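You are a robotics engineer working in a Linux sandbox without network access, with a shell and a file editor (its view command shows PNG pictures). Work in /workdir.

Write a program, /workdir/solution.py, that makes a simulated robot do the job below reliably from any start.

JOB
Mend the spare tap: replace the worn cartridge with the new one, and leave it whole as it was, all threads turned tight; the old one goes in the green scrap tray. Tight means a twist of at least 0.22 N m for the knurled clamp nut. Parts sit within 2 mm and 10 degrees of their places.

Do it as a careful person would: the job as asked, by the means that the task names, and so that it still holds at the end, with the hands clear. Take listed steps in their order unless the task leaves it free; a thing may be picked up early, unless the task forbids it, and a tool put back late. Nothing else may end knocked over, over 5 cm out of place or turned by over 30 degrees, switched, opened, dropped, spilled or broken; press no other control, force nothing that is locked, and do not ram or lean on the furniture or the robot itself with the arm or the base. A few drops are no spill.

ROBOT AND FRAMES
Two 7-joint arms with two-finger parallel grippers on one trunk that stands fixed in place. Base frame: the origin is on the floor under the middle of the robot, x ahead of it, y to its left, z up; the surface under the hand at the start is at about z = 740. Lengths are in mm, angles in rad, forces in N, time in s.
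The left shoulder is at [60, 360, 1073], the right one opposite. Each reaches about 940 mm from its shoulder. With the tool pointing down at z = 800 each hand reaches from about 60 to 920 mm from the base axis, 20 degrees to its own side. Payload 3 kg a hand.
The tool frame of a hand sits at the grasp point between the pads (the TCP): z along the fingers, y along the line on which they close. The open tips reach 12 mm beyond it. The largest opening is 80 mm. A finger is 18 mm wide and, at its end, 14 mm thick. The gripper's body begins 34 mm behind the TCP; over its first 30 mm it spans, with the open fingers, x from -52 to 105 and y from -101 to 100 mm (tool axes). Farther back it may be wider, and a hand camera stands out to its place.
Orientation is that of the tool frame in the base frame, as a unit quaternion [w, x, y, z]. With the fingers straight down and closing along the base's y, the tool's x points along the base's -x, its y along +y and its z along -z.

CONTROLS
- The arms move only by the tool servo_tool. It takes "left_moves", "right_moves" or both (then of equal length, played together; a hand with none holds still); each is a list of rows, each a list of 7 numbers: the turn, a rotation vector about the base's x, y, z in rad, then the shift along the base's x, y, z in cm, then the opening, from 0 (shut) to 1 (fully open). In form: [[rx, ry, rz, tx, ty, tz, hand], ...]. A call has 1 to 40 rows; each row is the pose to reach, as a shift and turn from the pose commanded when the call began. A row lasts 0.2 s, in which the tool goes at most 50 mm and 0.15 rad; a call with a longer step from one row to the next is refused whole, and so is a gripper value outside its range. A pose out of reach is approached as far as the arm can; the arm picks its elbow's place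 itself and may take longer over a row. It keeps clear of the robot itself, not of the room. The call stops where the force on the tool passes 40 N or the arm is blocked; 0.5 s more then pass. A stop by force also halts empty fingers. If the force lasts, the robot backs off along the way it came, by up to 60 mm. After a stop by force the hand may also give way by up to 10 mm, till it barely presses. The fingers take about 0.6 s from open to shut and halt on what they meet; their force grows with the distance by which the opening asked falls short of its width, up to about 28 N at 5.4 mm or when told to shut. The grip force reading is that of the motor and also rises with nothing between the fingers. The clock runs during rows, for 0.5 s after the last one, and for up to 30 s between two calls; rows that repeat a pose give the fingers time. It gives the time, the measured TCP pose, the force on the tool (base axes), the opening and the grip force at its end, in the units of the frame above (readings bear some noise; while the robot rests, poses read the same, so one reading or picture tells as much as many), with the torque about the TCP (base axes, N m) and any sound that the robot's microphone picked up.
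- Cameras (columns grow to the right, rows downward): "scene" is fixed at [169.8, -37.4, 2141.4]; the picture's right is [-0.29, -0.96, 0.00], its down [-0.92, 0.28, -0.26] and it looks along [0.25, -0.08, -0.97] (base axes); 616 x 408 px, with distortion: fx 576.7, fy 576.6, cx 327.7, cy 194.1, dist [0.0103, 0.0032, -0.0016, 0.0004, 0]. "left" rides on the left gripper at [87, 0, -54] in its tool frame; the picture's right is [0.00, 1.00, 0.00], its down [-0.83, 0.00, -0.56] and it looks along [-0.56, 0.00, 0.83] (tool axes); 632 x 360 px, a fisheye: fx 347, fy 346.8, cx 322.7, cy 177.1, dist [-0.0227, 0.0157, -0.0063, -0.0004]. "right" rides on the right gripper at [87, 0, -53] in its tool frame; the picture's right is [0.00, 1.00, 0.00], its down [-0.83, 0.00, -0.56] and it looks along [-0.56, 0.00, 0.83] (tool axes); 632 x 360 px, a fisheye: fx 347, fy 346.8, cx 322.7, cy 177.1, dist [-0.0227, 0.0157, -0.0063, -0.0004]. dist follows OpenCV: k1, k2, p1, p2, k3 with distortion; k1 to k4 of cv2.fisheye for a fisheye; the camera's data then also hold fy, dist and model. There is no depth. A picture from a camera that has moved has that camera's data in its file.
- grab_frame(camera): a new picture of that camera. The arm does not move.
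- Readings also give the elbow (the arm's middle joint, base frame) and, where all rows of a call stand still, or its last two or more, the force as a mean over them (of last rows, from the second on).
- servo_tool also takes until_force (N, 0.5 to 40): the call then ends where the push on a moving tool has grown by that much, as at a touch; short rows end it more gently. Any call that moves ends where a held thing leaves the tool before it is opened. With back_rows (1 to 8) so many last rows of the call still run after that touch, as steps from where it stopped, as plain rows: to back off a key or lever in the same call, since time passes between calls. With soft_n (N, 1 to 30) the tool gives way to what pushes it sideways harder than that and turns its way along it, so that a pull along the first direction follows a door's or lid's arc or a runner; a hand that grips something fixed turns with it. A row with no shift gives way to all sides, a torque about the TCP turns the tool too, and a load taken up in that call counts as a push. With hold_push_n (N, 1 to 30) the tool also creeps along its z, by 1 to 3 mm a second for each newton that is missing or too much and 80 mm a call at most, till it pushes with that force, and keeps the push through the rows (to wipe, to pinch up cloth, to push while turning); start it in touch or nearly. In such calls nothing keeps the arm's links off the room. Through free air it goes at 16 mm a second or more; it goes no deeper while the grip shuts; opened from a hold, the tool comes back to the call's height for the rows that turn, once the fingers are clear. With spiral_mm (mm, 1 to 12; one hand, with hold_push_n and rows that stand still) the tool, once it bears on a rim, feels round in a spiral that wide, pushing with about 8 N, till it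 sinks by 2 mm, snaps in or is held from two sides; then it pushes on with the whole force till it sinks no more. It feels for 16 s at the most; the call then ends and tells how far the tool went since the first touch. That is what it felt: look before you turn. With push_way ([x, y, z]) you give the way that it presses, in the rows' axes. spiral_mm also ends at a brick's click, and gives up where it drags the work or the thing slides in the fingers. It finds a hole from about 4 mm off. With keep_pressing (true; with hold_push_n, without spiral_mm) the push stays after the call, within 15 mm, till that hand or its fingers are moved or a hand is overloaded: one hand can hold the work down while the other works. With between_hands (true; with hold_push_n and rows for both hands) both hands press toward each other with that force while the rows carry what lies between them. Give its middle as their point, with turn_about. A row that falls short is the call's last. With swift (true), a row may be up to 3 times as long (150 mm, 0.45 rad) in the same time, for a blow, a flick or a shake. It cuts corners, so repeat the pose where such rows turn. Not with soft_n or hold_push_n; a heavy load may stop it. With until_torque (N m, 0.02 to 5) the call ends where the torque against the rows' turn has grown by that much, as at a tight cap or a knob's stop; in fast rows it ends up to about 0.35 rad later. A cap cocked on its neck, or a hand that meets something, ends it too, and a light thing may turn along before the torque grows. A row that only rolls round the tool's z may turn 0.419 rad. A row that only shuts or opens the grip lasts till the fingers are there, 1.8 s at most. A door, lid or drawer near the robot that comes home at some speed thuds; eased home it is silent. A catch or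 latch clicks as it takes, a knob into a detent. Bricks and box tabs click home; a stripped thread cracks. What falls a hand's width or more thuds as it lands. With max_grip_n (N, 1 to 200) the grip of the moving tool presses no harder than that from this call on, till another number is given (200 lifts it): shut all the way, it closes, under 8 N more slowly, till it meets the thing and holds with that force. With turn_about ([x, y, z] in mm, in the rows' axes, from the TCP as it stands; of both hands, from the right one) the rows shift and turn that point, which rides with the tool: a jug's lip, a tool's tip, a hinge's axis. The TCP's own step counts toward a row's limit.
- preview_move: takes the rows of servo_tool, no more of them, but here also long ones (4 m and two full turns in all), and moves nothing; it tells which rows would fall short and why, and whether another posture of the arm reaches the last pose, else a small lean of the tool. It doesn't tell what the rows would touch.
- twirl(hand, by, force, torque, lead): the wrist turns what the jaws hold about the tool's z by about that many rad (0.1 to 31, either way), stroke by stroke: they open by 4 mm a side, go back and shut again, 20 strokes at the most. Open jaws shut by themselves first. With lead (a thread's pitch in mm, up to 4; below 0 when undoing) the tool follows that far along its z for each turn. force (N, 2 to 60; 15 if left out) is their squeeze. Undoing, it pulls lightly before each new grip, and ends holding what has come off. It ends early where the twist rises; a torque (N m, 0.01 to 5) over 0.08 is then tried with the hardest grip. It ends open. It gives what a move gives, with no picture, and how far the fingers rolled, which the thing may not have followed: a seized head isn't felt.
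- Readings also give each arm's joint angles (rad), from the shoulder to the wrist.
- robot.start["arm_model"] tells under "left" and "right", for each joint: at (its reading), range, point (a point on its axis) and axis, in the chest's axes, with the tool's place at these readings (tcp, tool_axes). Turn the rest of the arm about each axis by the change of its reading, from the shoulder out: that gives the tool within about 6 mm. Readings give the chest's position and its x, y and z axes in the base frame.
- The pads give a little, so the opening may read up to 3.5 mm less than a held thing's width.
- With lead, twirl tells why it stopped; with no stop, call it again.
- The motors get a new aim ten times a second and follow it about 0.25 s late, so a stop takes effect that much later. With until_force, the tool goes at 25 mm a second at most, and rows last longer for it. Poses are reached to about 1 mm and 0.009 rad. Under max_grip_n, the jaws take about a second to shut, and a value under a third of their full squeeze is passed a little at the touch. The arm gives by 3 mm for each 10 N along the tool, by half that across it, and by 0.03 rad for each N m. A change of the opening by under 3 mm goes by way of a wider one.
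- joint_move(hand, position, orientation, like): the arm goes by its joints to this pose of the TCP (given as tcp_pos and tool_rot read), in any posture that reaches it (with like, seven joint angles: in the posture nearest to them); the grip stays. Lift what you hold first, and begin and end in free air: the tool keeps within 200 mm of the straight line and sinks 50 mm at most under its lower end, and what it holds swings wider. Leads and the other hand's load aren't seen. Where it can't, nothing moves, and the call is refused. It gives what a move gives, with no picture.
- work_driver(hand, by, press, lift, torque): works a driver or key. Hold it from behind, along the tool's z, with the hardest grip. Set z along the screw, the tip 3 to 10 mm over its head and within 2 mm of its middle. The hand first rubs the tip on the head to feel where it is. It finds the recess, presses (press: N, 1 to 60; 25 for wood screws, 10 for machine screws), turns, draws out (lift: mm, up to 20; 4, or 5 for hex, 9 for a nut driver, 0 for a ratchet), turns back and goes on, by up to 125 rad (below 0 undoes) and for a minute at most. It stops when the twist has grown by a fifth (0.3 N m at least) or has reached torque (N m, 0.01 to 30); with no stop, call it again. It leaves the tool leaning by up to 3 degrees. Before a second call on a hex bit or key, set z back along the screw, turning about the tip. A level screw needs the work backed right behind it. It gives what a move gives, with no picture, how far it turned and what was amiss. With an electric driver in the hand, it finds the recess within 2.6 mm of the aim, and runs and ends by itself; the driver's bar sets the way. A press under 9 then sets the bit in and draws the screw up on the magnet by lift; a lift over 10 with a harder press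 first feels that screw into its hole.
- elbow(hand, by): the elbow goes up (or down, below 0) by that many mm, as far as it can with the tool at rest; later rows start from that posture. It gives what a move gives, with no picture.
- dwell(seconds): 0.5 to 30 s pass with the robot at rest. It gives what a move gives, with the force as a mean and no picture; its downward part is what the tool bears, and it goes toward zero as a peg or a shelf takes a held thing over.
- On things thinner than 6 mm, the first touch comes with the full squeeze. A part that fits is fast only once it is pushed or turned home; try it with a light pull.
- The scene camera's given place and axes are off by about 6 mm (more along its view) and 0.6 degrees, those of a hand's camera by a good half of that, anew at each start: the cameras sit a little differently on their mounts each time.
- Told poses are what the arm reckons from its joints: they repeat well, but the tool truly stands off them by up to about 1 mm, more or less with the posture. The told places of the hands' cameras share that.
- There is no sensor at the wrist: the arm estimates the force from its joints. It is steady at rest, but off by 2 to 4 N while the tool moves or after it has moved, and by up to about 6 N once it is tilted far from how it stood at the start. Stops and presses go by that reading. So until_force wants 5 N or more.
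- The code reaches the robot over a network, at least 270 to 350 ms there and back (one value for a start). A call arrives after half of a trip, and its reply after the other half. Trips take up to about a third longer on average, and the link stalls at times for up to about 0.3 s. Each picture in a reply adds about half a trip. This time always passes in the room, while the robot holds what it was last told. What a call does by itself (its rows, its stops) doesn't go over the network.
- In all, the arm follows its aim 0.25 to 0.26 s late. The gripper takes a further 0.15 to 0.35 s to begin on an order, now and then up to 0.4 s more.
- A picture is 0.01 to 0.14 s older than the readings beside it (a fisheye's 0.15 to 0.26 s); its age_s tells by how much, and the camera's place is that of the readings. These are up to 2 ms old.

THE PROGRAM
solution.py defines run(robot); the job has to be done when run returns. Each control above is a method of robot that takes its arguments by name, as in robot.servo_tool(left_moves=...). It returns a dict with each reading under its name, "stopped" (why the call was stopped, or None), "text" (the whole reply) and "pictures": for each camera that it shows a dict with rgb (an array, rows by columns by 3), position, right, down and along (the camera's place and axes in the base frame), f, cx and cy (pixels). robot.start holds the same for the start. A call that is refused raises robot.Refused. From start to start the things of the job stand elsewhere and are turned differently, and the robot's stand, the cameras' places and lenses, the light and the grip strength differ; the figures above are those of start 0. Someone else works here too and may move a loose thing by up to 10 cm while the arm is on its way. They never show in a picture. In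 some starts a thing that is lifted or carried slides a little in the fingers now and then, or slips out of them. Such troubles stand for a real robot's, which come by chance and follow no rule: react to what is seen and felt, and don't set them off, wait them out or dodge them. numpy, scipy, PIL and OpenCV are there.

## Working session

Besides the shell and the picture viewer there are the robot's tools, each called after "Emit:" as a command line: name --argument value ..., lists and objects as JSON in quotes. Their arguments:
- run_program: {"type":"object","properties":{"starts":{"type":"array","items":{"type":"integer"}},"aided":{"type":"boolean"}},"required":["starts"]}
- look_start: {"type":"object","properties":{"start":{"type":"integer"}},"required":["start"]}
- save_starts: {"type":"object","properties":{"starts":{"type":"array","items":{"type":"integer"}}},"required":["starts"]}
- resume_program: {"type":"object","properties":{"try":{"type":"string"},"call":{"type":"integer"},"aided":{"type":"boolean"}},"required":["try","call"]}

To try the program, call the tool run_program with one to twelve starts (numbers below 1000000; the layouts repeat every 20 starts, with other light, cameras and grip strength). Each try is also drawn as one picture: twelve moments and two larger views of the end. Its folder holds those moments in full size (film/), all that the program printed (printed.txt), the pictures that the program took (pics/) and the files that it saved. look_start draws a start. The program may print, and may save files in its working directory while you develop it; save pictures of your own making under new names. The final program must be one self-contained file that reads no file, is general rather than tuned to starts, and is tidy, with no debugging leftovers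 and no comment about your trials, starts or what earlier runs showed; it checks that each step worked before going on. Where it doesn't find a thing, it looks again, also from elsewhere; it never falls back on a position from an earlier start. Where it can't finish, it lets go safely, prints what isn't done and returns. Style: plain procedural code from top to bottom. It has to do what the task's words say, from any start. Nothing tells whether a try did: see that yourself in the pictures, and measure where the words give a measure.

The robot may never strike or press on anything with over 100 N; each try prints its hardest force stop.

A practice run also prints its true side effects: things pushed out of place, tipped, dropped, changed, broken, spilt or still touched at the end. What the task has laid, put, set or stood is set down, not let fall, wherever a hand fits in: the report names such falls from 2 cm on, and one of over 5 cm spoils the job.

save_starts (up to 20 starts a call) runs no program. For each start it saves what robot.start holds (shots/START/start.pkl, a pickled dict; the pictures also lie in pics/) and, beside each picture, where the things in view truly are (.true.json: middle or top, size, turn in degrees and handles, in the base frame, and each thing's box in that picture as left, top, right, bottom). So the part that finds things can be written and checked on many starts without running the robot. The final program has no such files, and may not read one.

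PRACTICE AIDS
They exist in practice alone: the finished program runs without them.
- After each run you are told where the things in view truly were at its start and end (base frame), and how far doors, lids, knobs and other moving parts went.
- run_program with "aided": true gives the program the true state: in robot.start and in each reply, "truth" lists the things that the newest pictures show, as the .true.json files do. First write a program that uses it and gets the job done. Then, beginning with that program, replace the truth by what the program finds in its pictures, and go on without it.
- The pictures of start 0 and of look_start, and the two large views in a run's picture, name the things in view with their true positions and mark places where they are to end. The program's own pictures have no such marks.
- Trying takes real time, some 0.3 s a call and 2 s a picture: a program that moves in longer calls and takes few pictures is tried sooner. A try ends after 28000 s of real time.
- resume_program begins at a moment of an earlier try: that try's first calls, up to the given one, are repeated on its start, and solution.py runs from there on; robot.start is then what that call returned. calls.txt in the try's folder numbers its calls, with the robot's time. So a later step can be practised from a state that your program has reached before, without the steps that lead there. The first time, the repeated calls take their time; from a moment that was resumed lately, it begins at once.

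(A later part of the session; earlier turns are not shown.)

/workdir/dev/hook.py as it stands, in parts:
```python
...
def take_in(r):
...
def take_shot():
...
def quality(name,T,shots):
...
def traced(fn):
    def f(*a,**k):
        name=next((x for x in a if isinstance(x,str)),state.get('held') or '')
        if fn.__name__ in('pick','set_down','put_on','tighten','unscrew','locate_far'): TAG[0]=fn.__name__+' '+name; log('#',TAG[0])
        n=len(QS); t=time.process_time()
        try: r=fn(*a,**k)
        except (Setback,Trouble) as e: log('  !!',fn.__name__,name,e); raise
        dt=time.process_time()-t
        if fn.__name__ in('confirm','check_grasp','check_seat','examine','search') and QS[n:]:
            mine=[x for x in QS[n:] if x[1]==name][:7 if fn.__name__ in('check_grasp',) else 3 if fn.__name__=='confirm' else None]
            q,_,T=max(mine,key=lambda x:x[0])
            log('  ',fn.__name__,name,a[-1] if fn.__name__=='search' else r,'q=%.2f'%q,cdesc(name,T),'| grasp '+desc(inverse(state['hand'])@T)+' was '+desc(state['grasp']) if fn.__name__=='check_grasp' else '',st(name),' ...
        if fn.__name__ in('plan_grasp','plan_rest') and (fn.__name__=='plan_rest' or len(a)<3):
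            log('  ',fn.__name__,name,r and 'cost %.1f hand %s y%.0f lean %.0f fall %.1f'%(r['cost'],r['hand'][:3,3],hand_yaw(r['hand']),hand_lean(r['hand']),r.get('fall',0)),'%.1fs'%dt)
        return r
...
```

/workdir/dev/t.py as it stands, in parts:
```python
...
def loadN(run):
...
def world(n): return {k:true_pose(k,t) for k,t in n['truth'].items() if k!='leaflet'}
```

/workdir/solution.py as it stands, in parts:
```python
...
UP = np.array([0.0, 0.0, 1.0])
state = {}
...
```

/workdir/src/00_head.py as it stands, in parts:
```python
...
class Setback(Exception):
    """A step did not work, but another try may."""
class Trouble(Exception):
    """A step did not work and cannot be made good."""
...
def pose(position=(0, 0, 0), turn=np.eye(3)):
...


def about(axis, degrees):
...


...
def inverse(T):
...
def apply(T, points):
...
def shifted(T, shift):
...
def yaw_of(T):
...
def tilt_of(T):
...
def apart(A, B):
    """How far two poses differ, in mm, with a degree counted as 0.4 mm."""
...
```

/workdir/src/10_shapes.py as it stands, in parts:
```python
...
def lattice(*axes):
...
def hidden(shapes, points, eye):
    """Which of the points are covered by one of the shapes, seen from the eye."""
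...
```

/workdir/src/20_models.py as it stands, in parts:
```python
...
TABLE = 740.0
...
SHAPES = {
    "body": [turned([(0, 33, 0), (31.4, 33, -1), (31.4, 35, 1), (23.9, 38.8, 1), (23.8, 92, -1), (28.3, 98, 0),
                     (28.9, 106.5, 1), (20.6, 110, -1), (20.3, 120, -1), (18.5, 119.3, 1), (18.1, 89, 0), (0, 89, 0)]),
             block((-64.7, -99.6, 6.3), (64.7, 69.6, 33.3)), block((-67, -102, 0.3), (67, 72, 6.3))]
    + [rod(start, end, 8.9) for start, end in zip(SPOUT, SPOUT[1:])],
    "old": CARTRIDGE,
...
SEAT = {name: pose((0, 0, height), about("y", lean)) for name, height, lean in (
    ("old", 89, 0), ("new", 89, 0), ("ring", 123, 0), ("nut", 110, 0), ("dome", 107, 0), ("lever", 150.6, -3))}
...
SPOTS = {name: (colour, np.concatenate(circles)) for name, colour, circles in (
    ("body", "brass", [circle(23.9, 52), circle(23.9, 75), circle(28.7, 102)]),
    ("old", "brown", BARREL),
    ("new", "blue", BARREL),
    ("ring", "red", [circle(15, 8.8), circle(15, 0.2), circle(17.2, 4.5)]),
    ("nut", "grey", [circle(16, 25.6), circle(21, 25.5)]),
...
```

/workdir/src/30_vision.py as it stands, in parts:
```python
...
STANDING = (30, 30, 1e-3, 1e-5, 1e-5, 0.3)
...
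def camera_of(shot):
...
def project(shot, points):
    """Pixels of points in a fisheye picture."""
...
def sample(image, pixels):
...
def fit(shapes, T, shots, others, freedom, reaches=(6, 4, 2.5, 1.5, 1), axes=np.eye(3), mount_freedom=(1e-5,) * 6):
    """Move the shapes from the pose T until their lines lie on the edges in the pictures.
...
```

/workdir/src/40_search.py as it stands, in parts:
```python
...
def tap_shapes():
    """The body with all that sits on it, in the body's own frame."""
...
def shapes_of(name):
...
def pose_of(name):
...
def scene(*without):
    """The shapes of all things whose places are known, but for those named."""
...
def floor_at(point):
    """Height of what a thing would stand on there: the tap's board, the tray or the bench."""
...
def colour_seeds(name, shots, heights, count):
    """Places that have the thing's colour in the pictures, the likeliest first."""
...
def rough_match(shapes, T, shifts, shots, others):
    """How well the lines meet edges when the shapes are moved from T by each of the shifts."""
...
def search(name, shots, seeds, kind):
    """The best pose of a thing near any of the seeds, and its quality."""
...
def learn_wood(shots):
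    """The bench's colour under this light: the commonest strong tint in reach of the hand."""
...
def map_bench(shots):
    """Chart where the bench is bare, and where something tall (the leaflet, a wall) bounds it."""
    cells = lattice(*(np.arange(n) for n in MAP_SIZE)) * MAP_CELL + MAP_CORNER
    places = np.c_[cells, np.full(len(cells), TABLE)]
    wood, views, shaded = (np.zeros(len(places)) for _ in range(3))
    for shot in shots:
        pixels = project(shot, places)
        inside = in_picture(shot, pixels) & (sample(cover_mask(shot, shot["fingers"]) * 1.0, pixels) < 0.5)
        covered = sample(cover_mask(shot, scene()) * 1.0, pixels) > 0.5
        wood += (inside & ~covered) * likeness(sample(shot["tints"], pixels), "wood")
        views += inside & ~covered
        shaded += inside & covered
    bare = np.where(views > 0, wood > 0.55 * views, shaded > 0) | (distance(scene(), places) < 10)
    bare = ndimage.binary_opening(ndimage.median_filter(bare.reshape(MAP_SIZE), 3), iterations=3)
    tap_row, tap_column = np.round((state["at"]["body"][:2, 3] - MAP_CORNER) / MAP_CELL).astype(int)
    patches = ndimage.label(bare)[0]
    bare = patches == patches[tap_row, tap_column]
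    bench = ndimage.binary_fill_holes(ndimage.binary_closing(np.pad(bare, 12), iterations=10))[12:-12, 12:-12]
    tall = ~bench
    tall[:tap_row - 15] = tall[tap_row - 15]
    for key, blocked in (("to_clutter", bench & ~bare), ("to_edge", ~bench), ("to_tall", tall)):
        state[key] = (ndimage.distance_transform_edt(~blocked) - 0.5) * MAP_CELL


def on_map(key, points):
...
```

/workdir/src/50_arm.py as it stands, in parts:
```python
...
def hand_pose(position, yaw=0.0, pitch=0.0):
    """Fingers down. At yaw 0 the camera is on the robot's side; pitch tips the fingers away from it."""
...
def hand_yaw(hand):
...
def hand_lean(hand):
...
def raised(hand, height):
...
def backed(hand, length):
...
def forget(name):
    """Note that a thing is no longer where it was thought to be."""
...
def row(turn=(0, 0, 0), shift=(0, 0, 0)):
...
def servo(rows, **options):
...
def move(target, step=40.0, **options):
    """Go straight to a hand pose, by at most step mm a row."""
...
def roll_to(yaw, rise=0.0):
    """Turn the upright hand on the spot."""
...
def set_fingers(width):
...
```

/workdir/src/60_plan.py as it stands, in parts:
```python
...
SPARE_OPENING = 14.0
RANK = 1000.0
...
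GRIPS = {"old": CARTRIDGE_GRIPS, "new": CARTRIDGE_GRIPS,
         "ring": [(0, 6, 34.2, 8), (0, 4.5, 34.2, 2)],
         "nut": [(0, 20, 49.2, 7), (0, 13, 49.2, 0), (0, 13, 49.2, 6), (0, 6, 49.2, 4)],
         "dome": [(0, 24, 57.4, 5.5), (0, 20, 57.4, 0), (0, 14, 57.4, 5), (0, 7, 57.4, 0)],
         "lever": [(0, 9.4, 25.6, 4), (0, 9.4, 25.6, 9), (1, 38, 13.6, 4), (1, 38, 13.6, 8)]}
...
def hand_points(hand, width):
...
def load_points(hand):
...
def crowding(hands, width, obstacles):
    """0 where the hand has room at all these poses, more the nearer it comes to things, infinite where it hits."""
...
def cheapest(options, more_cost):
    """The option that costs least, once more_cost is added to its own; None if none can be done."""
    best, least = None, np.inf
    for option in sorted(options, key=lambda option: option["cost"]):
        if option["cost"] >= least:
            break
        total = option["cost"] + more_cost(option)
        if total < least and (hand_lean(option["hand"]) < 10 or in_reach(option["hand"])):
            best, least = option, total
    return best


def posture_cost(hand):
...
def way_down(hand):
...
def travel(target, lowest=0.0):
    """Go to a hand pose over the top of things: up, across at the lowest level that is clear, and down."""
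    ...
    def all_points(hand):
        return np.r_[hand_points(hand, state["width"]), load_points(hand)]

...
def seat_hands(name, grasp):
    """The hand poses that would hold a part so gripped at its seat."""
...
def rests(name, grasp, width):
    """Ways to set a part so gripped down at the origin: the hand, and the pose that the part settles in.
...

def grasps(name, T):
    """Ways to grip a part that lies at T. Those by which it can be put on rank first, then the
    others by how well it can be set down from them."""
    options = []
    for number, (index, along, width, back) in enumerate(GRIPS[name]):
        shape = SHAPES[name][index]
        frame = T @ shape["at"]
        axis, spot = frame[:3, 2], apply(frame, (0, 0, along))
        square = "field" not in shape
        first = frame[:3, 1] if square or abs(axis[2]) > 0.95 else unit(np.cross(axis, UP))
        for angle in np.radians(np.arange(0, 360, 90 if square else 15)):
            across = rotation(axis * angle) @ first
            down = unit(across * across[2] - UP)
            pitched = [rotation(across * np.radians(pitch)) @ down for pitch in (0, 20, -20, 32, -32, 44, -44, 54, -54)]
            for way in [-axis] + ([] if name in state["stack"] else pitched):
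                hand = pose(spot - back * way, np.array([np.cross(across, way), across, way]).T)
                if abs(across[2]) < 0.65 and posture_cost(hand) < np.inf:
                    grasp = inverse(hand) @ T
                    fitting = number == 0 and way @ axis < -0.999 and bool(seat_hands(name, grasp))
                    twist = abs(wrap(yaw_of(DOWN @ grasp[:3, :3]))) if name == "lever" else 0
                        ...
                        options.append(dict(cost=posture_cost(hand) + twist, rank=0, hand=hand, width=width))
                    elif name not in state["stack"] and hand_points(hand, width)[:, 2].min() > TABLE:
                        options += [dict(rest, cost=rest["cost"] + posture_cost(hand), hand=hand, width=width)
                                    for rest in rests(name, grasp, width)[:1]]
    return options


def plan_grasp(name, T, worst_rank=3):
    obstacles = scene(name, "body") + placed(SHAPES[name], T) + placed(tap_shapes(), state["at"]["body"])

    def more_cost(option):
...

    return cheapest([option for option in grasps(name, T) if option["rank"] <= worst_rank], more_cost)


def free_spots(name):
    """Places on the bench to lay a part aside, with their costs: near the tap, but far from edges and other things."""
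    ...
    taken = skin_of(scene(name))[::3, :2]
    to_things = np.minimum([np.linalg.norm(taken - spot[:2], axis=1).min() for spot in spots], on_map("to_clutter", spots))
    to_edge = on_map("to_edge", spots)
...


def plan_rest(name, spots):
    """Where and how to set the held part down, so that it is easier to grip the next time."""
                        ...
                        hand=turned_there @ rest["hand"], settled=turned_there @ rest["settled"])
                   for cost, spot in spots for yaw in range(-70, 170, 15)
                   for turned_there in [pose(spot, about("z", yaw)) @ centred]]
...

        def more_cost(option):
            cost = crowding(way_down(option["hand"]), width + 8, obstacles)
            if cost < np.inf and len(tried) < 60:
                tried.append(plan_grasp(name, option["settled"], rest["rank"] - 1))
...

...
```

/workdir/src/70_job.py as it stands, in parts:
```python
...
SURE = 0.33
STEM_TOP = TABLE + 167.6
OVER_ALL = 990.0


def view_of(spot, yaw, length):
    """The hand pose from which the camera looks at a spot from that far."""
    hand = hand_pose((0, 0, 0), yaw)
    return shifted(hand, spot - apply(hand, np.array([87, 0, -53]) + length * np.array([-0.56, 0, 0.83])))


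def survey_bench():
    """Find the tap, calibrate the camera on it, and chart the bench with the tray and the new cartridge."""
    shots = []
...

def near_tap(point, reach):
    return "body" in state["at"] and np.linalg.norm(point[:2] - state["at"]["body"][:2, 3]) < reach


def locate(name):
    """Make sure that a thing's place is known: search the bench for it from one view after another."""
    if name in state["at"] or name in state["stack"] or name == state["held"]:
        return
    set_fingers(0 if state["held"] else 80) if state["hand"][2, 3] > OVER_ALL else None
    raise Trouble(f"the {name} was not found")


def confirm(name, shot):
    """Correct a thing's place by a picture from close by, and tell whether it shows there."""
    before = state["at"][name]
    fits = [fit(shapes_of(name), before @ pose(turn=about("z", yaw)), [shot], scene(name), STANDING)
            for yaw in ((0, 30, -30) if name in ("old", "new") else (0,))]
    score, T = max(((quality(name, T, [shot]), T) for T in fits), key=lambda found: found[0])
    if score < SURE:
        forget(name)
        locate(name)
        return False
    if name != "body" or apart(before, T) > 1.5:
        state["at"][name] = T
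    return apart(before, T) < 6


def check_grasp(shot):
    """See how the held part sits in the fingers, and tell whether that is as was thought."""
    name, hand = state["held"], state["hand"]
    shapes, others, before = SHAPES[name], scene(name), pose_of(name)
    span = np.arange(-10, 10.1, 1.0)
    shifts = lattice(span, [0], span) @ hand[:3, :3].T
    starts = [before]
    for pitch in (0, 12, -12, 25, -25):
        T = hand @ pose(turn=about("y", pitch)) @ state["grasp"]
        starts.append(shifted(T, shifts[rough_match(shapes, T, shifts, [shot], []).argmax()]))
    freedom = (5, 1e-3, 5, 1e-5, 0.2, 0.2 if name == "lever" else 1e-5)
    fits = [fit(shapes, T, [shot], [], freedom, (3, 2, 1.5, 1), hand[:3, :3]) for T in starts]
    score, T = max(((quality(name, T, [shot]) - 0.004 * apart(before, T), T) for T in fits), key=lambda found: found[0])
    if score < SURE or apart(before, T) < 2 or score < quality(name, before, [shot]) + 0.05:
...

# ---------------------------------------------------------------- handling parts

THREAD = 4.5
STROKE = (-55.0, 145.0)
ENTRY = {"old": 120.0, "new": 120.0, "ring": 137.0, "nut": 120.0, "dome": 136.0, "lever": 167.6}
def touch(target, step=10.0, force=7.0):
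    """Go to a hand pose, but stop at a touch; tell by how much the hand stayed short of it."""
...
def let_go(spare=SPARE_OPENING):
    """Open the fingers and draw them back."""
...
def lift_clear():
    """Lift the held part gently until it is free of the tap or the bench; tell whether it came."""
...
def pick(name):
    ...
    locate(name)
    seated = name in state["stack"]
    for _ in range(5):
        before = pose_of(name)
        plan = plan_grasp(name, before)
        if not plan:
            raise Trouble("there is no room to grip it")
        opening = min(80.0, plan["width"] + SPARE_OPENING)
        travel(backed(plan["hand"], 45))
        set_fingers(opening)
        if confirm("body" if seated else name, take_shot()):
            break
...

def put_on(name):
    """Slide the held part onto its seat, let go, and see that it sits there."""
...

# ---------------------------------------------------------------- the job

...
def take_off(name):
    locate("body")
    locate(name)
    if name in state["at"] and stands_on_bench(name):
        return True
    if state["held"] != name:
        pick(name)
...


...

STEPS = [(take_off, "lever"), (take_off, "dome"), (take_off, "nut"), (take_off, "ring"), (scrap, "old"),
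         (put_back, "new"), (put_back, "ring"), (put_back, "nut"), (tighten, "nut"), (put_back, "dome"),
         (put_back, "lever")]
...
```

```bash
cd /workdir; python3 - <<'E'
p='src/60_plan.py'; s=open(p).read()
def rep(a,b):
    global s
    assert a in s, a
    s=s.replace(a,b)
rep('''    for option in sorted(options, key=lambda option: option["cost"]):
        if option["cost"] >= least:
            break
''','''    for tried, option in enumerate(sorted(options, key=lambda option: option["cost"])):
        if option["cost"] >= least or best and tried > 400:
            break
''')
rep('''return np.r_[hand_points(hand, state["width"]), load_points(hand)]''','''return np.r_[hand_points(hand, max(state["width"], 80 * state["opening"])), load_points(hand)]''')
rep('''def grasps(name, T):''','''def grasps(name, T, worst_rank):''')
rep('''enumerate(GRIPS[name]):
        shape''','''enumerate(GRIPS[name] if worst_rank else GRIPS[name][:1]):
        shape''')
rep('''([] if name in state["stack"] else pitched)''','''(pitched if worst_rank else [])''')
rep('''elif name not in state["stack"] and hand_points''','''elif worst_rank and hand_points''')
rep('''for rest in rests(name, grasp, width)[:1]]''','''for rest in rests(name, grasp, width)[:1] if rest["rank"] <= worst_rank]''')
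rep('''def plan_grasp(name, T, worst_rank=3):''','''def plan_grasp(name, T, worst_rank):''')
rep('''cheapest([option for option in grasps(name, T) if option["rank"] <= worst_rank], more_cost)''','''cheapest(grasps(name, T, worst_rank), more_cost)''')
rep("len(tried) < 60","len(tried) < 25")
open(p,'w').write(s)

p='src/70_job.py'; s=open(p).read()
a=s.index('def survey_bench():'); b=s.index('# ---------------------------------------------------------------- handling parts')
s=s[:a]+'''def near_tap(point, reach):
    return "body" in state["at"] and np.linalg.norm(point[:2] - state["at"]["body"][:2, 3]) < reach


def best_of(finds):
    return max(finds, key=lambda find: find[0])


def survey_bench(name):
    """Find the tap, calibrate the camera on it, and chart the bench with the tray and the new cartridge."""
    state.update(mount=np.eye(4), at={})
    shots, score = [], 0.0
    for place in ((450, -270, 1120), (480, 0, 1120), (400, -200, 1150), (520, -250, 1100)):
        if score < 0.3:
            move(hand_pose(place, 0, -15))
            shots.append(take_shot())
        if score < 0.3 and len(shots) > 1:
            learn_wood(shots)
            score, tap = best_of(search(name, [shot], colour_seeds(name, [shot], [100], 3), "standing") for shot in shots)
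    if score < 0.3:
        raise Trouble("the tap was not found")
    count = len(shots)
    for yaw, height in ((-50, 260), (20, 215), (100, 250), (165, 215)):
        move(hand_pose(tap[:3, 3] + height * UP, yaw))
        shots.append(take_shot())
    for used in (count, count + 1, count + 4):
        tap = fit(tap_shapes(), tap, shots[:used], [], STANDING, (10, 8, 6, 4, 3, 2, 1.5, 1),
                  mount_freedom=(4, 4, 6, 0.006, 0.006, 0.006))
    if min(quality(name, tap, [shot]) for shot in shots[count:]) < SURE:
        raise Setback("it was not made out from all sides")
    state["at"][name] = tap
    state["turning_place"] = tap[:2, 3] + (-50, 60)
    for other, height in (("tray", 4), ("new", 28)):
        score, T = search(other, shots[:count], colour_seeds(other, shots[:count], [height], 4), "standing")
        if score > 0.3:
            state["at"][other] = T
    map_bench(shots)
    locate("tray")
    locate("new")
    return True


def is_seated(name, T):
    """Whether a part at T sits on its seat, or the nut on its thread."""
    off = inverse(state["at"]["body"] @ SEAT[name]) @ T
    return (np.hypot(*off[:2, 3]) < 2.5 and -2.5 < off[2, 3] < 2 + THREAD * (name == "nut") and tilt_of(off) < 6
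            and (name != "lever" or abs(yaw_of(off)) < 10))


def close_shots(spot, lengths):
    """Two pictures of a spot from different sides."""
    obstacles, shots, yaws = scene(state["held"]), [], []
    views = [dict(cost=posture_cost(hand) + length / 15, hand=hand) for yaw in range(-60, 166, 15)
             for length in lengths for hand in [view_of(spot, yaw, length)]
             if load_points(hand)[:, 2].min(initial=np.inf) > TABLE + 90]
    around = spot + lattice([-12, 12], [-12, 12], [0, 12])

    def more_cost(view):
        covered = hidden(obstacles, around, apply(view["hand"], CAMERA)).mean()
        return 3 * crowding(way_down(view["hand"]), state["width"], obstacles) + 40 * covered

    for _ in range(2):
        view = cheapest([view for view in views if all(abs(hand_yaw(view["hand"]) - yaw) > 70 for yaw in yaws)], more_cost)
        if view:
            travel(view["hand"], 0 if shots else OVER_ALL)
            yaws.append(hand_yaw(view["hand"]))
            shots.append(take_shot())
    return shots


def examine(name, spot):
    """Look at a spot from close by, and keep the thing's pose if it is there."""
    large = name in ("body", "tray")
    shots = close_shots(spot, (330, 380) if large else (200, 240, 290, 350))
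    if not shots:
        return False
    height = 100 if name == "body" else 12
    seeds = [seed for seed in colour_seeds(name, shots, [height], 4) if np.linalg.norm((seed - spot)[:2]) < 130]
    score, T = search(name, shots, [spot] + seeds, "standing" if large else "resting")
    if score < 0.55 and not large:
        seeds = [spot, spot + 30 * UP] if spot[2] > TABLE + 90 else [seed + 15 * UP for seed in [spot] + seeds[:1]]
        leaning_score, leaning = search(name, shots, seeds, "leaning")
        if leaning_score > score + 0.04:
            score, T = leaning_score, leaning
    if score < SURE + 0.05:
        return False
    if name == "ring" and T[2, 2] < 0:
        T = T @ pose((0, 0, 9), about("x", 180))
    if not large and is_seated(name, T):
        state["stack"].append(name)
    else:
        state["at"][name] = T
    return True


def locate(name):
    """See to it that a thing's place is known: look where it was last, then from one view after another."""
    if name in state["at"] or name in state["stack"] or name == state["held"]:
        return
    if not state["held"]:
        state["opening"] = 1.0
    if name in state["last_seen"]:
        spot = state["last_seen"][name]
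        if name in SEAT and near_tap(spot, 45) and spot[2] > TABLE + 90:
            spot = apply(state["at"]["body"] @ SEAT[name], SPOTS[name][1].mean(0))
        elif name != "body":
            spot = np.array([*spot[:2], floor_at(spot) + 12])
        if examine(name, spot):
            return
    shots, tried = [], []
    for x, y, yaw in ((-20, -110, 0), (-20, 140, 0), (60, -40, 160), (50, -130, 90), (50, 60, -70), (-60, 0, 20)):
        travel(hand_pose((*state["turning_place"] + (x, y), 1100), yaw, -15))
        shots = shots[-2:] + [take_shot()]
        seeds = colour_seeds(name, shots, [100] if name == "body" else [12, 45], 5)
        finds = [search(name, shots, [seed], "standing" if name in ("body", "tray") else "resting") for seed in seeds]
        for score, T in sorted(finds, key=lambda find: -find[0])[:2]:
            spot = apply(T, SPOTS[name][1].mean(0)) if score > 0.22 else None
            if spot is not None and all(np.linalg.norm(spot - other) > 25 for other in tried):
                tried.append(spot)
                if examine(name, spot):
                    return
    raise Trouble(f"the {name} was not found")


def confirm(name, shot):
    """Correct a thing's place by a picture from close by, and tell whether it is about where it was."""
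    before = state["at"][name]
    fits = [fit(shapes_of(name), before @ pose(turn=about("z", yaw)), [shot], scene(name), STANDING)
            for yaw in ((0, 30, -30) if name in ("old", "new") else (0,))]
    score, T = best_of((quality(name, T, [shot]), T) for T in fits)
    if score < SURE:
        forget(name)
        locate(name)
        return False
    if name != "body" or apart(before, T) > 1.5:
        state["at"][name] = T
    return apart(before, T) < 6


def check_grasp(shot):
    """See how the held part sits in the fingers, and tell whether that is about as was thought."""
    name, hand, before = state["held"], state["hand"], pose_of(state["held"])
    span = np.arange(-10, 10.1, 1.0)
    finds = [(quality(name, before, [shot]) + 0.05, before)]
    for sideways in ([0], span):
        shifts = lattice(sideways, [0], span) @ hand[:3, :3].T
        freedom = (5 if len(sideways) > 1 else 1e-3, 1e-3, 5, 1e-5, 0.2, 0.2 if name == "lever" else 1e-5)
        for pitch in (0, 12, -12, 25, -25):
            T = hand @ pose(turn=about("y", pitch)) @ state["grasp"]
            T = shifted(T, shifts[rough_match(SHAPES[name], T, shifts, [shot], []).argmax()])
            T = fit(SHAPES[name], T, [shot], [], freedom, (3, 2, 1.5, 1), hand[:3, :3])
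            finds.append((quality(name, T, [shot]) - 0.004 * apart(before, T) - 0.1 * (len(sideways) > 1), T))
    score, T = best_of(finds)
    if score < SURE - 0.05 or apart(before, T) < 2:
        return True
    state["grasp"] = inverse(hand) @ T
    return apart(before, T) < 4


def check_groove(shot):
    """Dark stripes on the new cartridge mark the ends of its groove: see whether one faces the camera."""
    T = pose_of("new")
    camera = apply(inverse(T), camera_of(shot)[:3, 3])
    facing = 90 * round(np.degrees(np.arctan2(camera[1], camera[0])) / 90)
    angles = np.radians(facing + np.arange(-36, 37, 1.5))
    spots = np.array([[(17.2 * np.cos(angle), 17.2 * np.sin(angle), z) for angle in angles] for z in range(17, 31, 2)])
    tints = sample(shot["tints"], project(shot, apply(T, spots))).mean(0)
    blue = tints[:, 0] + tints[:, 2]
    striped = np.median(blue) - blue[14:-14].min() > 0.3
    if striped == (facing % 180 == 0):
        state["grasp"] = state["grasp"] @ pose(turn=about("z", 90))


'''+s[b:]
rep('''OVER_ALL = 990.0
''','''OVER_ALL = 990.0
THREAD = 4.5
CAMERA = np.array([87.0, 0.0, -53.0])
''')
rep("THREAD = 4.5\nSTROKE","STROKE")
rep("np.array([87, 0, -53]) + length","CAMERA + length")
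rep('''    seated = name in state["stack"]
    for _ in range(5):
        before = pose_of(name)
        plan = plan_grasp(name, before)
''','''    for _ in range(5):
        seated, before = name in state["stack"], pose_of(name)
        plan = plan_grasp(name, before, 0) or not seated and plan_grasp(name, before, 3)
''')
rep('''        travel(backed(plan["hand"], 45))
        set_fingers(opening)
''','''        state["opening"] = opening / 80
        travel(backed(plan["hand"], 45))
''')
a=s.index('def put_on(name):'); b=s.index('# ---------------------------------------------------------------- the job')
s=s[:a]+'''def plan_seat(name):
    """The hand pose at which the held part is home, or the nut on top of its thread."""
    seats = [dict(cost=posture_cost(hand), hand=hand) for hand in seat_hands(name, state["grasp"])]
    if not seats:
        raise Setback("it is askew in the fingers")
    seat = cheapest(seats, lambda option: min(crowding([option["hand"]], 80, []), RANK))
    return raised(seat["hand"], THREAD * (name == "nut"))


def put_on(name):
    """Slide the held part onto its seat, let go, and see that it sits there."""
    bottom = SEAT[name][2, 3] + THREAD * (name == "nut")
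    top = 135 if name == "new" else STEM_TOP - TABLE
    travel(raised(plan_seat(name), top + 15 - bottom))
    shot = take_shot()
    if not check_grasp(shot):
        raise Setback("it slid in the fingers")
    if not confirm("body", shot):
        raise Setback("the tap was moved")
    seat = plan_seat(name)
    travel(raised(seat, top + 10 - bottom))
    if touch(raised(seat, ENTRY[name] + 4 - bottom), force=6.0) < 2:
        touch(raised(seat, -5), 2.0, 6.0)
    short, before = state["hand"][2, 3] - seat[2, 3], np.inf
    while 1.5 < short < before - 1:
        servo([row()] * 5, hold_push_n=8, spiral_mm=4, push_way=[0, 0, -1])
        short, before = state["hand"][2, 3] - seat[2, 3], short
    if short > 2.5:
        state["fitting"] = False
        lift_clear()
        raise Setback(f"it stays {short:.0f} mm short of its seat")
    state["stack"].append(name)
    let_go()
    check_seat(name, THREAD * (name == "nut"))


def check_seat(name, proud):
    """See that the part on top of the tap sits there, at most so far above its seat."""
    shot, seat = take_shot(), pose_of(name)
    forget(name)
    T = fit(SHAPES[name], raised(seat, proud), [shot], scene(), (1e-3, 1e-3, 5, 1e-5, 1e-5, 1e-5))
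    if quality(name, T, [shot]) < SURE or not -2.5 < T[2, 3] - seat[2, 3] < proud + 1.8:
        raise Setback("it does not sit right")
    state["stack"].append(name)


def tighten():
    """Run the nut down its thread and turn it tight; tell whether the twist rose."""
    drop = 1.5 * (STROKE[1] - STROKE[0]) / 360
    _, along, width, back = GRIPS["nut"][0]
    seat = apply(pose_of("nut"), (0, 0, along + back))
    state["opening"] = (width + SPARE_OPENING) / 80
    travel(hand_pose(seat + 50 * UP, STROKE[1]))
    for stroke in range(5):
        if touch(hand_pose(seat + (THREAD - stroke * drop) * UP, STROKE[1])) > 3:
            raise Setback("the fingers do not get round it")
        set_fingers(0)
        roll_to(STROKE[0], -drop - 0.8)
        set_fingers(width + SPARE_OPENING)
        roll_to(STROKE[1])
    move(hand_pose(seat, STROKE[1]))
    stopped = ""
    for _ in range(4):
        stopped = stopped or take_in(state["robot"].twirl(hand="right", by=3.0, force=20, torque=0.33, lead=1.5))
    state["opening"] = state["width"] / 80
    move(raised(state["hand"], 50), 15.0)
    check_seat("nut", 0.0)
    return "rose to the torque" in stopped


'''+s[b:]
rep('''    locate("body")
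    if name in state["stack"]:
        return True
''','''    locate("body")
    locate(name)
    if name in state["stack"]:
        return name != "nut" or tighten()
''')
rep('''STEPS = [(take_off''','''STEPS = [(survey_bench, "body"), (take_off''')
rep('''(tighten, "nut"), ''','')
rep("    survey_bench()\n","")
open(p,'w').write(s)
p='dev/hook.py'; s=open(p).read()
rep("len(a)<3)","not DEPTH[0])")
rep('''        try: r=fn(*a,**k)
''','''        DEPTH[0]+=fn.__name__=='plan_rest'
        try: r=fn(*a,**k); DEPTH[0]-=fn.__name__=='plan_rest'
''')
rep("MAPS={}","MAPS={};DEPTH=[0]")
rep("[:7 if fn.__name__ in('check_grasp',) else 3","[:3")
open(p,'w').write(s)
E
cat > dev/t8.py <<'E'
exec(open('/workdir/dev/t.py').read())
def in_reach(h): return True
for r in sys.argv[1:]:
    N=loadN(r); W=world(N[5]); sh=[n['shot'] for n in N[:6]]
    state.update(mount=np.eye(4),at={},stack=['old','ring','nut','dome','lever'],held=None,last_seen={})
    learn_wood(sh[:2]); T=W['body']
    for k in (2,3,6): T=fit(tap_shapes(),T,sh[:k],[],STANDING,(10,8,6,4,3,2,1.5,1),mount_freedom=(4,4,6,.006,.006,.006))
    state['at']={'body':T,'tray':W['tray'],'new':W['new']}; map_bench(sh); print(r,'tap',T[:2,3],'tray',W['tray'][:2,3]-T[:2,3],'new',W['new'][:2,3]-T[:2,3], ['%.2f'%quality('body',T,[s]) for s in sh])
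    for k in ('lever','dome','nut','ring','old'):
        t=time.time(); P=pose_of(k); g=plan_grasp(k,P,0); t1=time.time()-t
        forget(k); state.update(held=k,grasp=inverse(g['hand'])@P,width=g['width'],hand=g['hand'])
        p=plan_rest(k,free_spots(k) if k!='old' else [(0,W['tray'][:3,3]+4*UP)]); state['held']=None; state['at'][k]=p['settled']
        print('  ',k,'grasp y%.0f'%hand_yaw(g['hand']),'put',p['hand'][:3,3]-T[:3,3],'y%.0f'%hand_yaw(p['hand']),'lean %.0f cost %.0f'%(hand_lean(p['hand']),p['cost']),'%.1fs %.1fs'%(t1,time.time()-t-t1))
    for k in ('new','ring','nut','dome','lever'):
        g=plan_grasp(k,pose_of(k),0); print('  ',k,g and 'y%.0f'%hand_yaw(g['hand']),end=''); state['at'].pop(k)
    print()
E
python3 dev/t8.py 012_start20 012_start21 012_start25 012_start26 012_start28
```

```text
012_start20 tap [ 559.99 -187.33] tray [117.01 183.33] new [-117.99  170.33] ['0.53', '0.56', '0.55', '0.51', '0.53', '0.58']
   lever grasp y-0 put [  3.95 176.77  13.7 ] y35 lean 0 cost 22 0.1s 0.2s
   dome grasp y30 put [   0.  -220.    29.8] y50 lean 0 cost 19 0.5s 0.7s
   nut grasp y30 put [-20. 260.  27.] y35 lean 0 cost 24 0.5s 0.7s
   ring grasp y30 put [200.  300.   13.8] y80 lean 0 cost 33 0.5s 6.1s
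   old grasp y-0 put [117.01 183.33  72.  ] y35 lean 0 cost 0 0.1s 0.1s
   new y36   ring y80   nut y35   dome y50   lever y35
012_start21 tap [ 509.91 -186.99] tray [-44.91 164.99] new [-107.91  -10.01] ['0.52', '0.53', '0.56', '0.51', '0.56', '0.55']
   lever grasp y-0 put [  89.12 -217.45   13.7 ] y5 lean 0 cost 25 0.1s 0.4s
   dome grasp y30 put [100.  240.   29.8] y5 lean 0 cost 29 0.5s 4.8s
   nut grasp y30 put [ -60. -200.   27.] y35 lean 0 cost 33 0.6s 0.3s
   ring grasp y30 put [ 80.  140.   13.8] y20 lean 0 cost 34 0.5s 13.3s
   old grasp y-0 put [-44.91 164.99  72.  ] y35 lean 0 cost 0 0.0s 0.1s
   new y8   ring y20   nut y35   dome y5   lever y5
012_start25 tap [ 459.75 -187.25] tray [-44.75 165.25] new [ 60.25 149.25] ['0.52', '0.51', '0.52', '0.51', '0.52', '0.54']
   lever grasp y-0 put [  -1.21 -217.6    13.7 ] y50 lean 0 cost 25 0.1s 0.3s
   dome grasp y30 put [  80.  -180.    29.8] y5 lean 0 cost 35 0.5s 0.9s
   nut grasp y30 put [ -80. -180.   27.] y35 lean 0 cost 38 0.6s 0.5s
   ring grasp y30 put [ -0.  280.   13.8] y80 lean 0 cost 37 0.4s 11.2s
   old grasp y-0 put [-44.75 165.25  72.  ] y35 lean 0 cost 0 0.1s 0.1s
   new y-29   ring y35   nut y35   dome y5   lever y50
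012_start26 tap [ 559.82 -186.77] tray [-44.82 164.77] new [133.18 148.77] ['0.54', '0.60', '0.54', '0.52', '0.55', '0.59']
   lever grasp y-0 put [  -1.21 -217.6    13.7 ] y50 lean 0 cost 25 0.0s 0.4s
   dome grasp y30 put [100.  240.   29.8] y50 lean 0 cost 23 0.6s 0.4s
   nut grasp y30 put [200. 280.  27.] y35 lean 0 cost 30 0.5s 0.6s
   ring grasp y30 put [ -60.  -180.    13.8] y5 lean 0 cost 35 0.6s 15.6s
   old grasp y-0 put [-44.82 164.77  72.  ] y35 lean 0 cost 0 0.1s 0.1s
   new y59   ring y5   nut y35   dome y35   lever y50
012_start28 tap [ 459.77 -186.59] tray [-44.77 164.59] new [ 99.23 227.59] ['0.50', '0.55', '0.56', '0.53', '0.56', '0.54']
   lever grasp y-0 put [  89.12 -217.45   13.7 ] y5 lean 0 cost 23 0.1s 0.3s
   dome grasp y30 put [ -60.  -200.    29.8] y35 lean 0 cost 34 0.6s 0.4s
   nut grasp y30 put [ 20. 260.  27.] y35 lean 0 cost 47 0.5s 10.2s
   ring grasp y30 put [ 120.  -140.    13.8] y35 lean 0 cost 41 0.6s 15.7s
   old grasp y-0 put [-44.77 164.59  72.  ] y35 lean 0 cost 0 0.1s 0.1s
   new y-13   ring y35   nut y20   dome y35   lever y5
```

```bash
cd /workdir; python3 - <<'E'
def rep(a,b):
    global s
    assert a in s, a
    s=s.replace(a,b)
p='src/40_search.py'; s=open(p).read()
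rep('("to_edge", ~bench)','("to_edge", ~bench & ~tall)')
open(p,'w').write(s)
p='src/60_plan.py'; s=open(p).read()
a=s.index('    to_things = np.minimum'); b=s.index('def plan_rest')
s=s[:a]+'''    to_things = np.array([np.linalg.norm(taken - spot[:2], axis=1).min() for spot in spots])
    free = np.min([to_things, on_map("to_clutter", spots) - 30, on_map("to_tall", spots) - 20], axis=0) - size
    to_edge = on_map("to_edge", spots)
    costs = (np.linalg.norm(spots - state["at"]["body"][:3, 3], axis=1) / 12 + np.maximum(130 - to_edge, 0) / 3
             + np.maximum(30 - free, 0))
    return [(costs[i], spots[i]) for i in np.flatnonzero((free > 10) & (to_edge > size + 25))]


'''+s[b:]
rep("tried > 400","tried > 250")
rep("for yaw in range(-70, 170, 15)","for yaw in range(-70, 170, 20)")
open(p,'w').write(s)
E
python3 dev/t8.py 012_start20 012_start21 012_start25 012_start26 012_start28 012_start23 | grep -v old; cat src/*.py dev/hook.py > solution.py
```

```text
012_start20 tap [ 559.99 -187.33] tray [117.01 183.33] new [-117.99  170.33] ['0.53', '0.56', '0.55', '0.51', '0.53', '0.58']
   lever grasp y-0 put [  5.32 174.62  13.7 ] y30 lean 0 cost 14 0.1s 0.2s
   dome grasp y30 put [  80.  -180.    29.8] y10 lean 0 cost 18 0.6s 1.0s
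   nut grasp y30 put [   0. -220.   27.] y50 lean 0 cost 19 0.5s 1.0s
   ring grasp y30 put [  0.  240.   13.8] y70 lean 0 cost 22 0.5s 9.4s
   new y36   ring y70   nut y50   dome y10   lever y30
012_start21 tap [ 509.91 -186.99] tray [-44.91 164.99] new [-107.91  -10.01] ['0.52', '0.53', '0.56', '0.51', '0.56', '0.55']
   lever grasp y-0 put [ 108.79 -174.92   13.7 ] y10 lean 0 cost 18 0.1s 0.4s
   dome grasp y30 put [ 80.  200.   29.8] y10 lean 0 cost 20 0.5s 1.9s
   nut grasp y30 put [ 60. 120.  27.] y30 lean 0 cost 18 0.4s 0.2s
   ring grasp y30 put [ -20.  -220.    13.8] y50 lean 0 cost 22 0.6s 8.7s
   new y8   ring y35   nut y30   dome y10   lever y10
012_start25 tap [ 459.75 -187.25] tray [-44.75 165.25] new [ 60.25 149.25] ['0.52', '0.51', '0.52', '0.51', '0.52', '0.54']
   lever grasp y-0 put [  88.79 -194.92   13.7 ] y10 lean 0 cost 19 0.1s 0.2s
   dome grasp y30 put [   0.  -280.    29.8] y30 lean 0 cost 26 0.5s 20.9s
   nut grasp y30 put [ 60. 220.  27.] y50 lean 0 cost 24 0.4s 16.7s
   ring grasp y30 put [ 100.  -260.    13.8] y50 lean 0 cost 24 0.6s 18.0s
   new y-29   ring y50   nut y5   dome y30   lever y10
012_start26 tap [ 559.82 -186.77] tray [-44.82 164.77] new [133.18 148.77] ['0.54', '0.60', '0.54', '0.52', '0.55', '0.59']
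   lever grasp y-0 put [  88.79 -194.92   13.7 ] y10 lean 0 cost 19 0.0s 0.1s
   dome grasp y30 put [ 80.  200.   29.8] y-10 lean 0 cost 23 0.6s 2.3s
   nut grasp y30 put [  -0. -280.   27.] y30 lean 0 cost 24 0.4s 19.4s
   ring grasp y30 put [ -40.  -200.    13.8] y30 lean 0 cost 26 0.4s 17.4s
   new y59   ring y45   nut y30   dome y35   lever y10
012_start28 tap [ 459.77 -186.59] tray [-44.77 164.59] new [ 99.23 227.59] ['0.50', '0.55', '0.56', '0.53', '0.56', '0.54']
   lever grasp y-0 put [ 108.79 -174.92   13.7 ] y10 lean 0 cost 18 0.0s 0.2s
   dome grasp y30 put [ -20.  -220.    29.8] y30 lean 0 cost 22 0.4s 2.5s
   nut grasp y30 put [  80. -240.   27.] y50 lean 0 cost 24 0.4s 15.5s
   ring grasp y30 put [ 60.  120.   13.8] y30 lean 0 cost 26 0.4s 5.9s
   new y-13   ring y30   nut y50   dome y45   lever y10
012_start23 tap [ 610.52 -187.15] tray [ 86.48 229.15] new [152.48  77.15] ['0.53', '0.63', '0.57', '0.55', '0.61', '0.66']
   lever grasp y-0 put [-14.68 174.62  13.7 ] y30 lean 0 cost 21 0.0s 0.1s
   dome grasp y30 put [140.  -60.   29.8] y10 lean 0 cost 15 0.3s 3.9s
   nut grasp y30 put [ 140. -160.   27.] y10 lean 0 cost 19 0.3s 3.0s
   ring grasp y30 put [ 60.  120.   13.8] y30 lean 0 cost 12 0.3s 2.1s
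   new y-22   ring y105   nut y10   dome y10   lever y30
```

```bash
cd /workdir; sed -i 's/on_map("to_tall", spots) - 20\]/on_map("to_tall", spots) - 60]/' src/60_plan.py; cat > dev/build.sh <<'E'
#!/bin/bash
cd /workdir; cat src/*.py "$@" > solution.py; python3 -m py_compile solution.py && wc -l solution.py
E
chmod +x dev/build.sh; dev/build.sh dev/hook.py
```

```text
1441 solution.py
```

Emit:
run_program --starts '[22]' --aided true

```text
start 22: the program ran to its end; ended at 500 s after 230 calls; force stops 0; side effects: none; picture: runs/014_start22/film.png
truly, at the start (base frame, mm): new cartridge middle [635.0, -75.0, 779.0], turned -35.0 degrees; spare tap lever middle [526.0, -237.0, 902.0], turned -90.0 degrees; brass dome middle [560.0, -237.0, 869.0], turned -90.0 degrees; green scrap tray top [515.0, -72.0, 744.0], turned -90.0 degrees; spare tap body middle [560.0, -275.0, 808.0], turned -90.0 degrees; salt cap middle [705.0, 128.0, 756.0], turned -90.0 degrees; salt strainer middle [615.0, 148.0, 756.0], turned -90.0 degrees; knurled hub nut middle [615.0, 78.0, 749.0], turned -90.0 degrees; pump cover middle [705.0, 223.0, 757.0], turned -90.0 degrees; blue jet middle [525.0, 108.0, 757.0], turned -90.0 degrees; white jet middle [525.0, 153.0, 757.0], turned -90.0 degrees; white jet middle [525.0, 198.0, 757.0], turned -90.0 degrees; pump impeller middle [615.0, 228.0, 754.0], turned -90.0 degrees; blue jet middle [485.0, 108.0, 757.0], turned -90.0 degrees; white jet middle [485.0, 153.0, 757.0], turned -90.0 degrees; jet holder middle [505.0, 153.0, 747.0], turned -90.0 degrees
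truly, at the end (base frame, mm): new cartridge middle [560.0, -236.0, 868.0], turned -90.0 degrees; spare tap lever middle [527.0, -236.0, 902.0], turned -90.0 degrees; brass dome middle [560.0, -237.0, 869.0], turned -89.0 degrees; worn cartridge middle [514.0, -73.0, 783.0], turned -60.0 degrees; green scrap tray top [515.0, -72.0, 744.0], turned -90.0 degrees; spare tap body middle [560.0, -275.0, 808.0], turned -90.0 degrees; tap leaflet middle [808.0, -323.0, 888.0], turned -89.0 degrees; green scrap tray middle [515.0, -72.0, 754.0], turned -90.0 degrees
```

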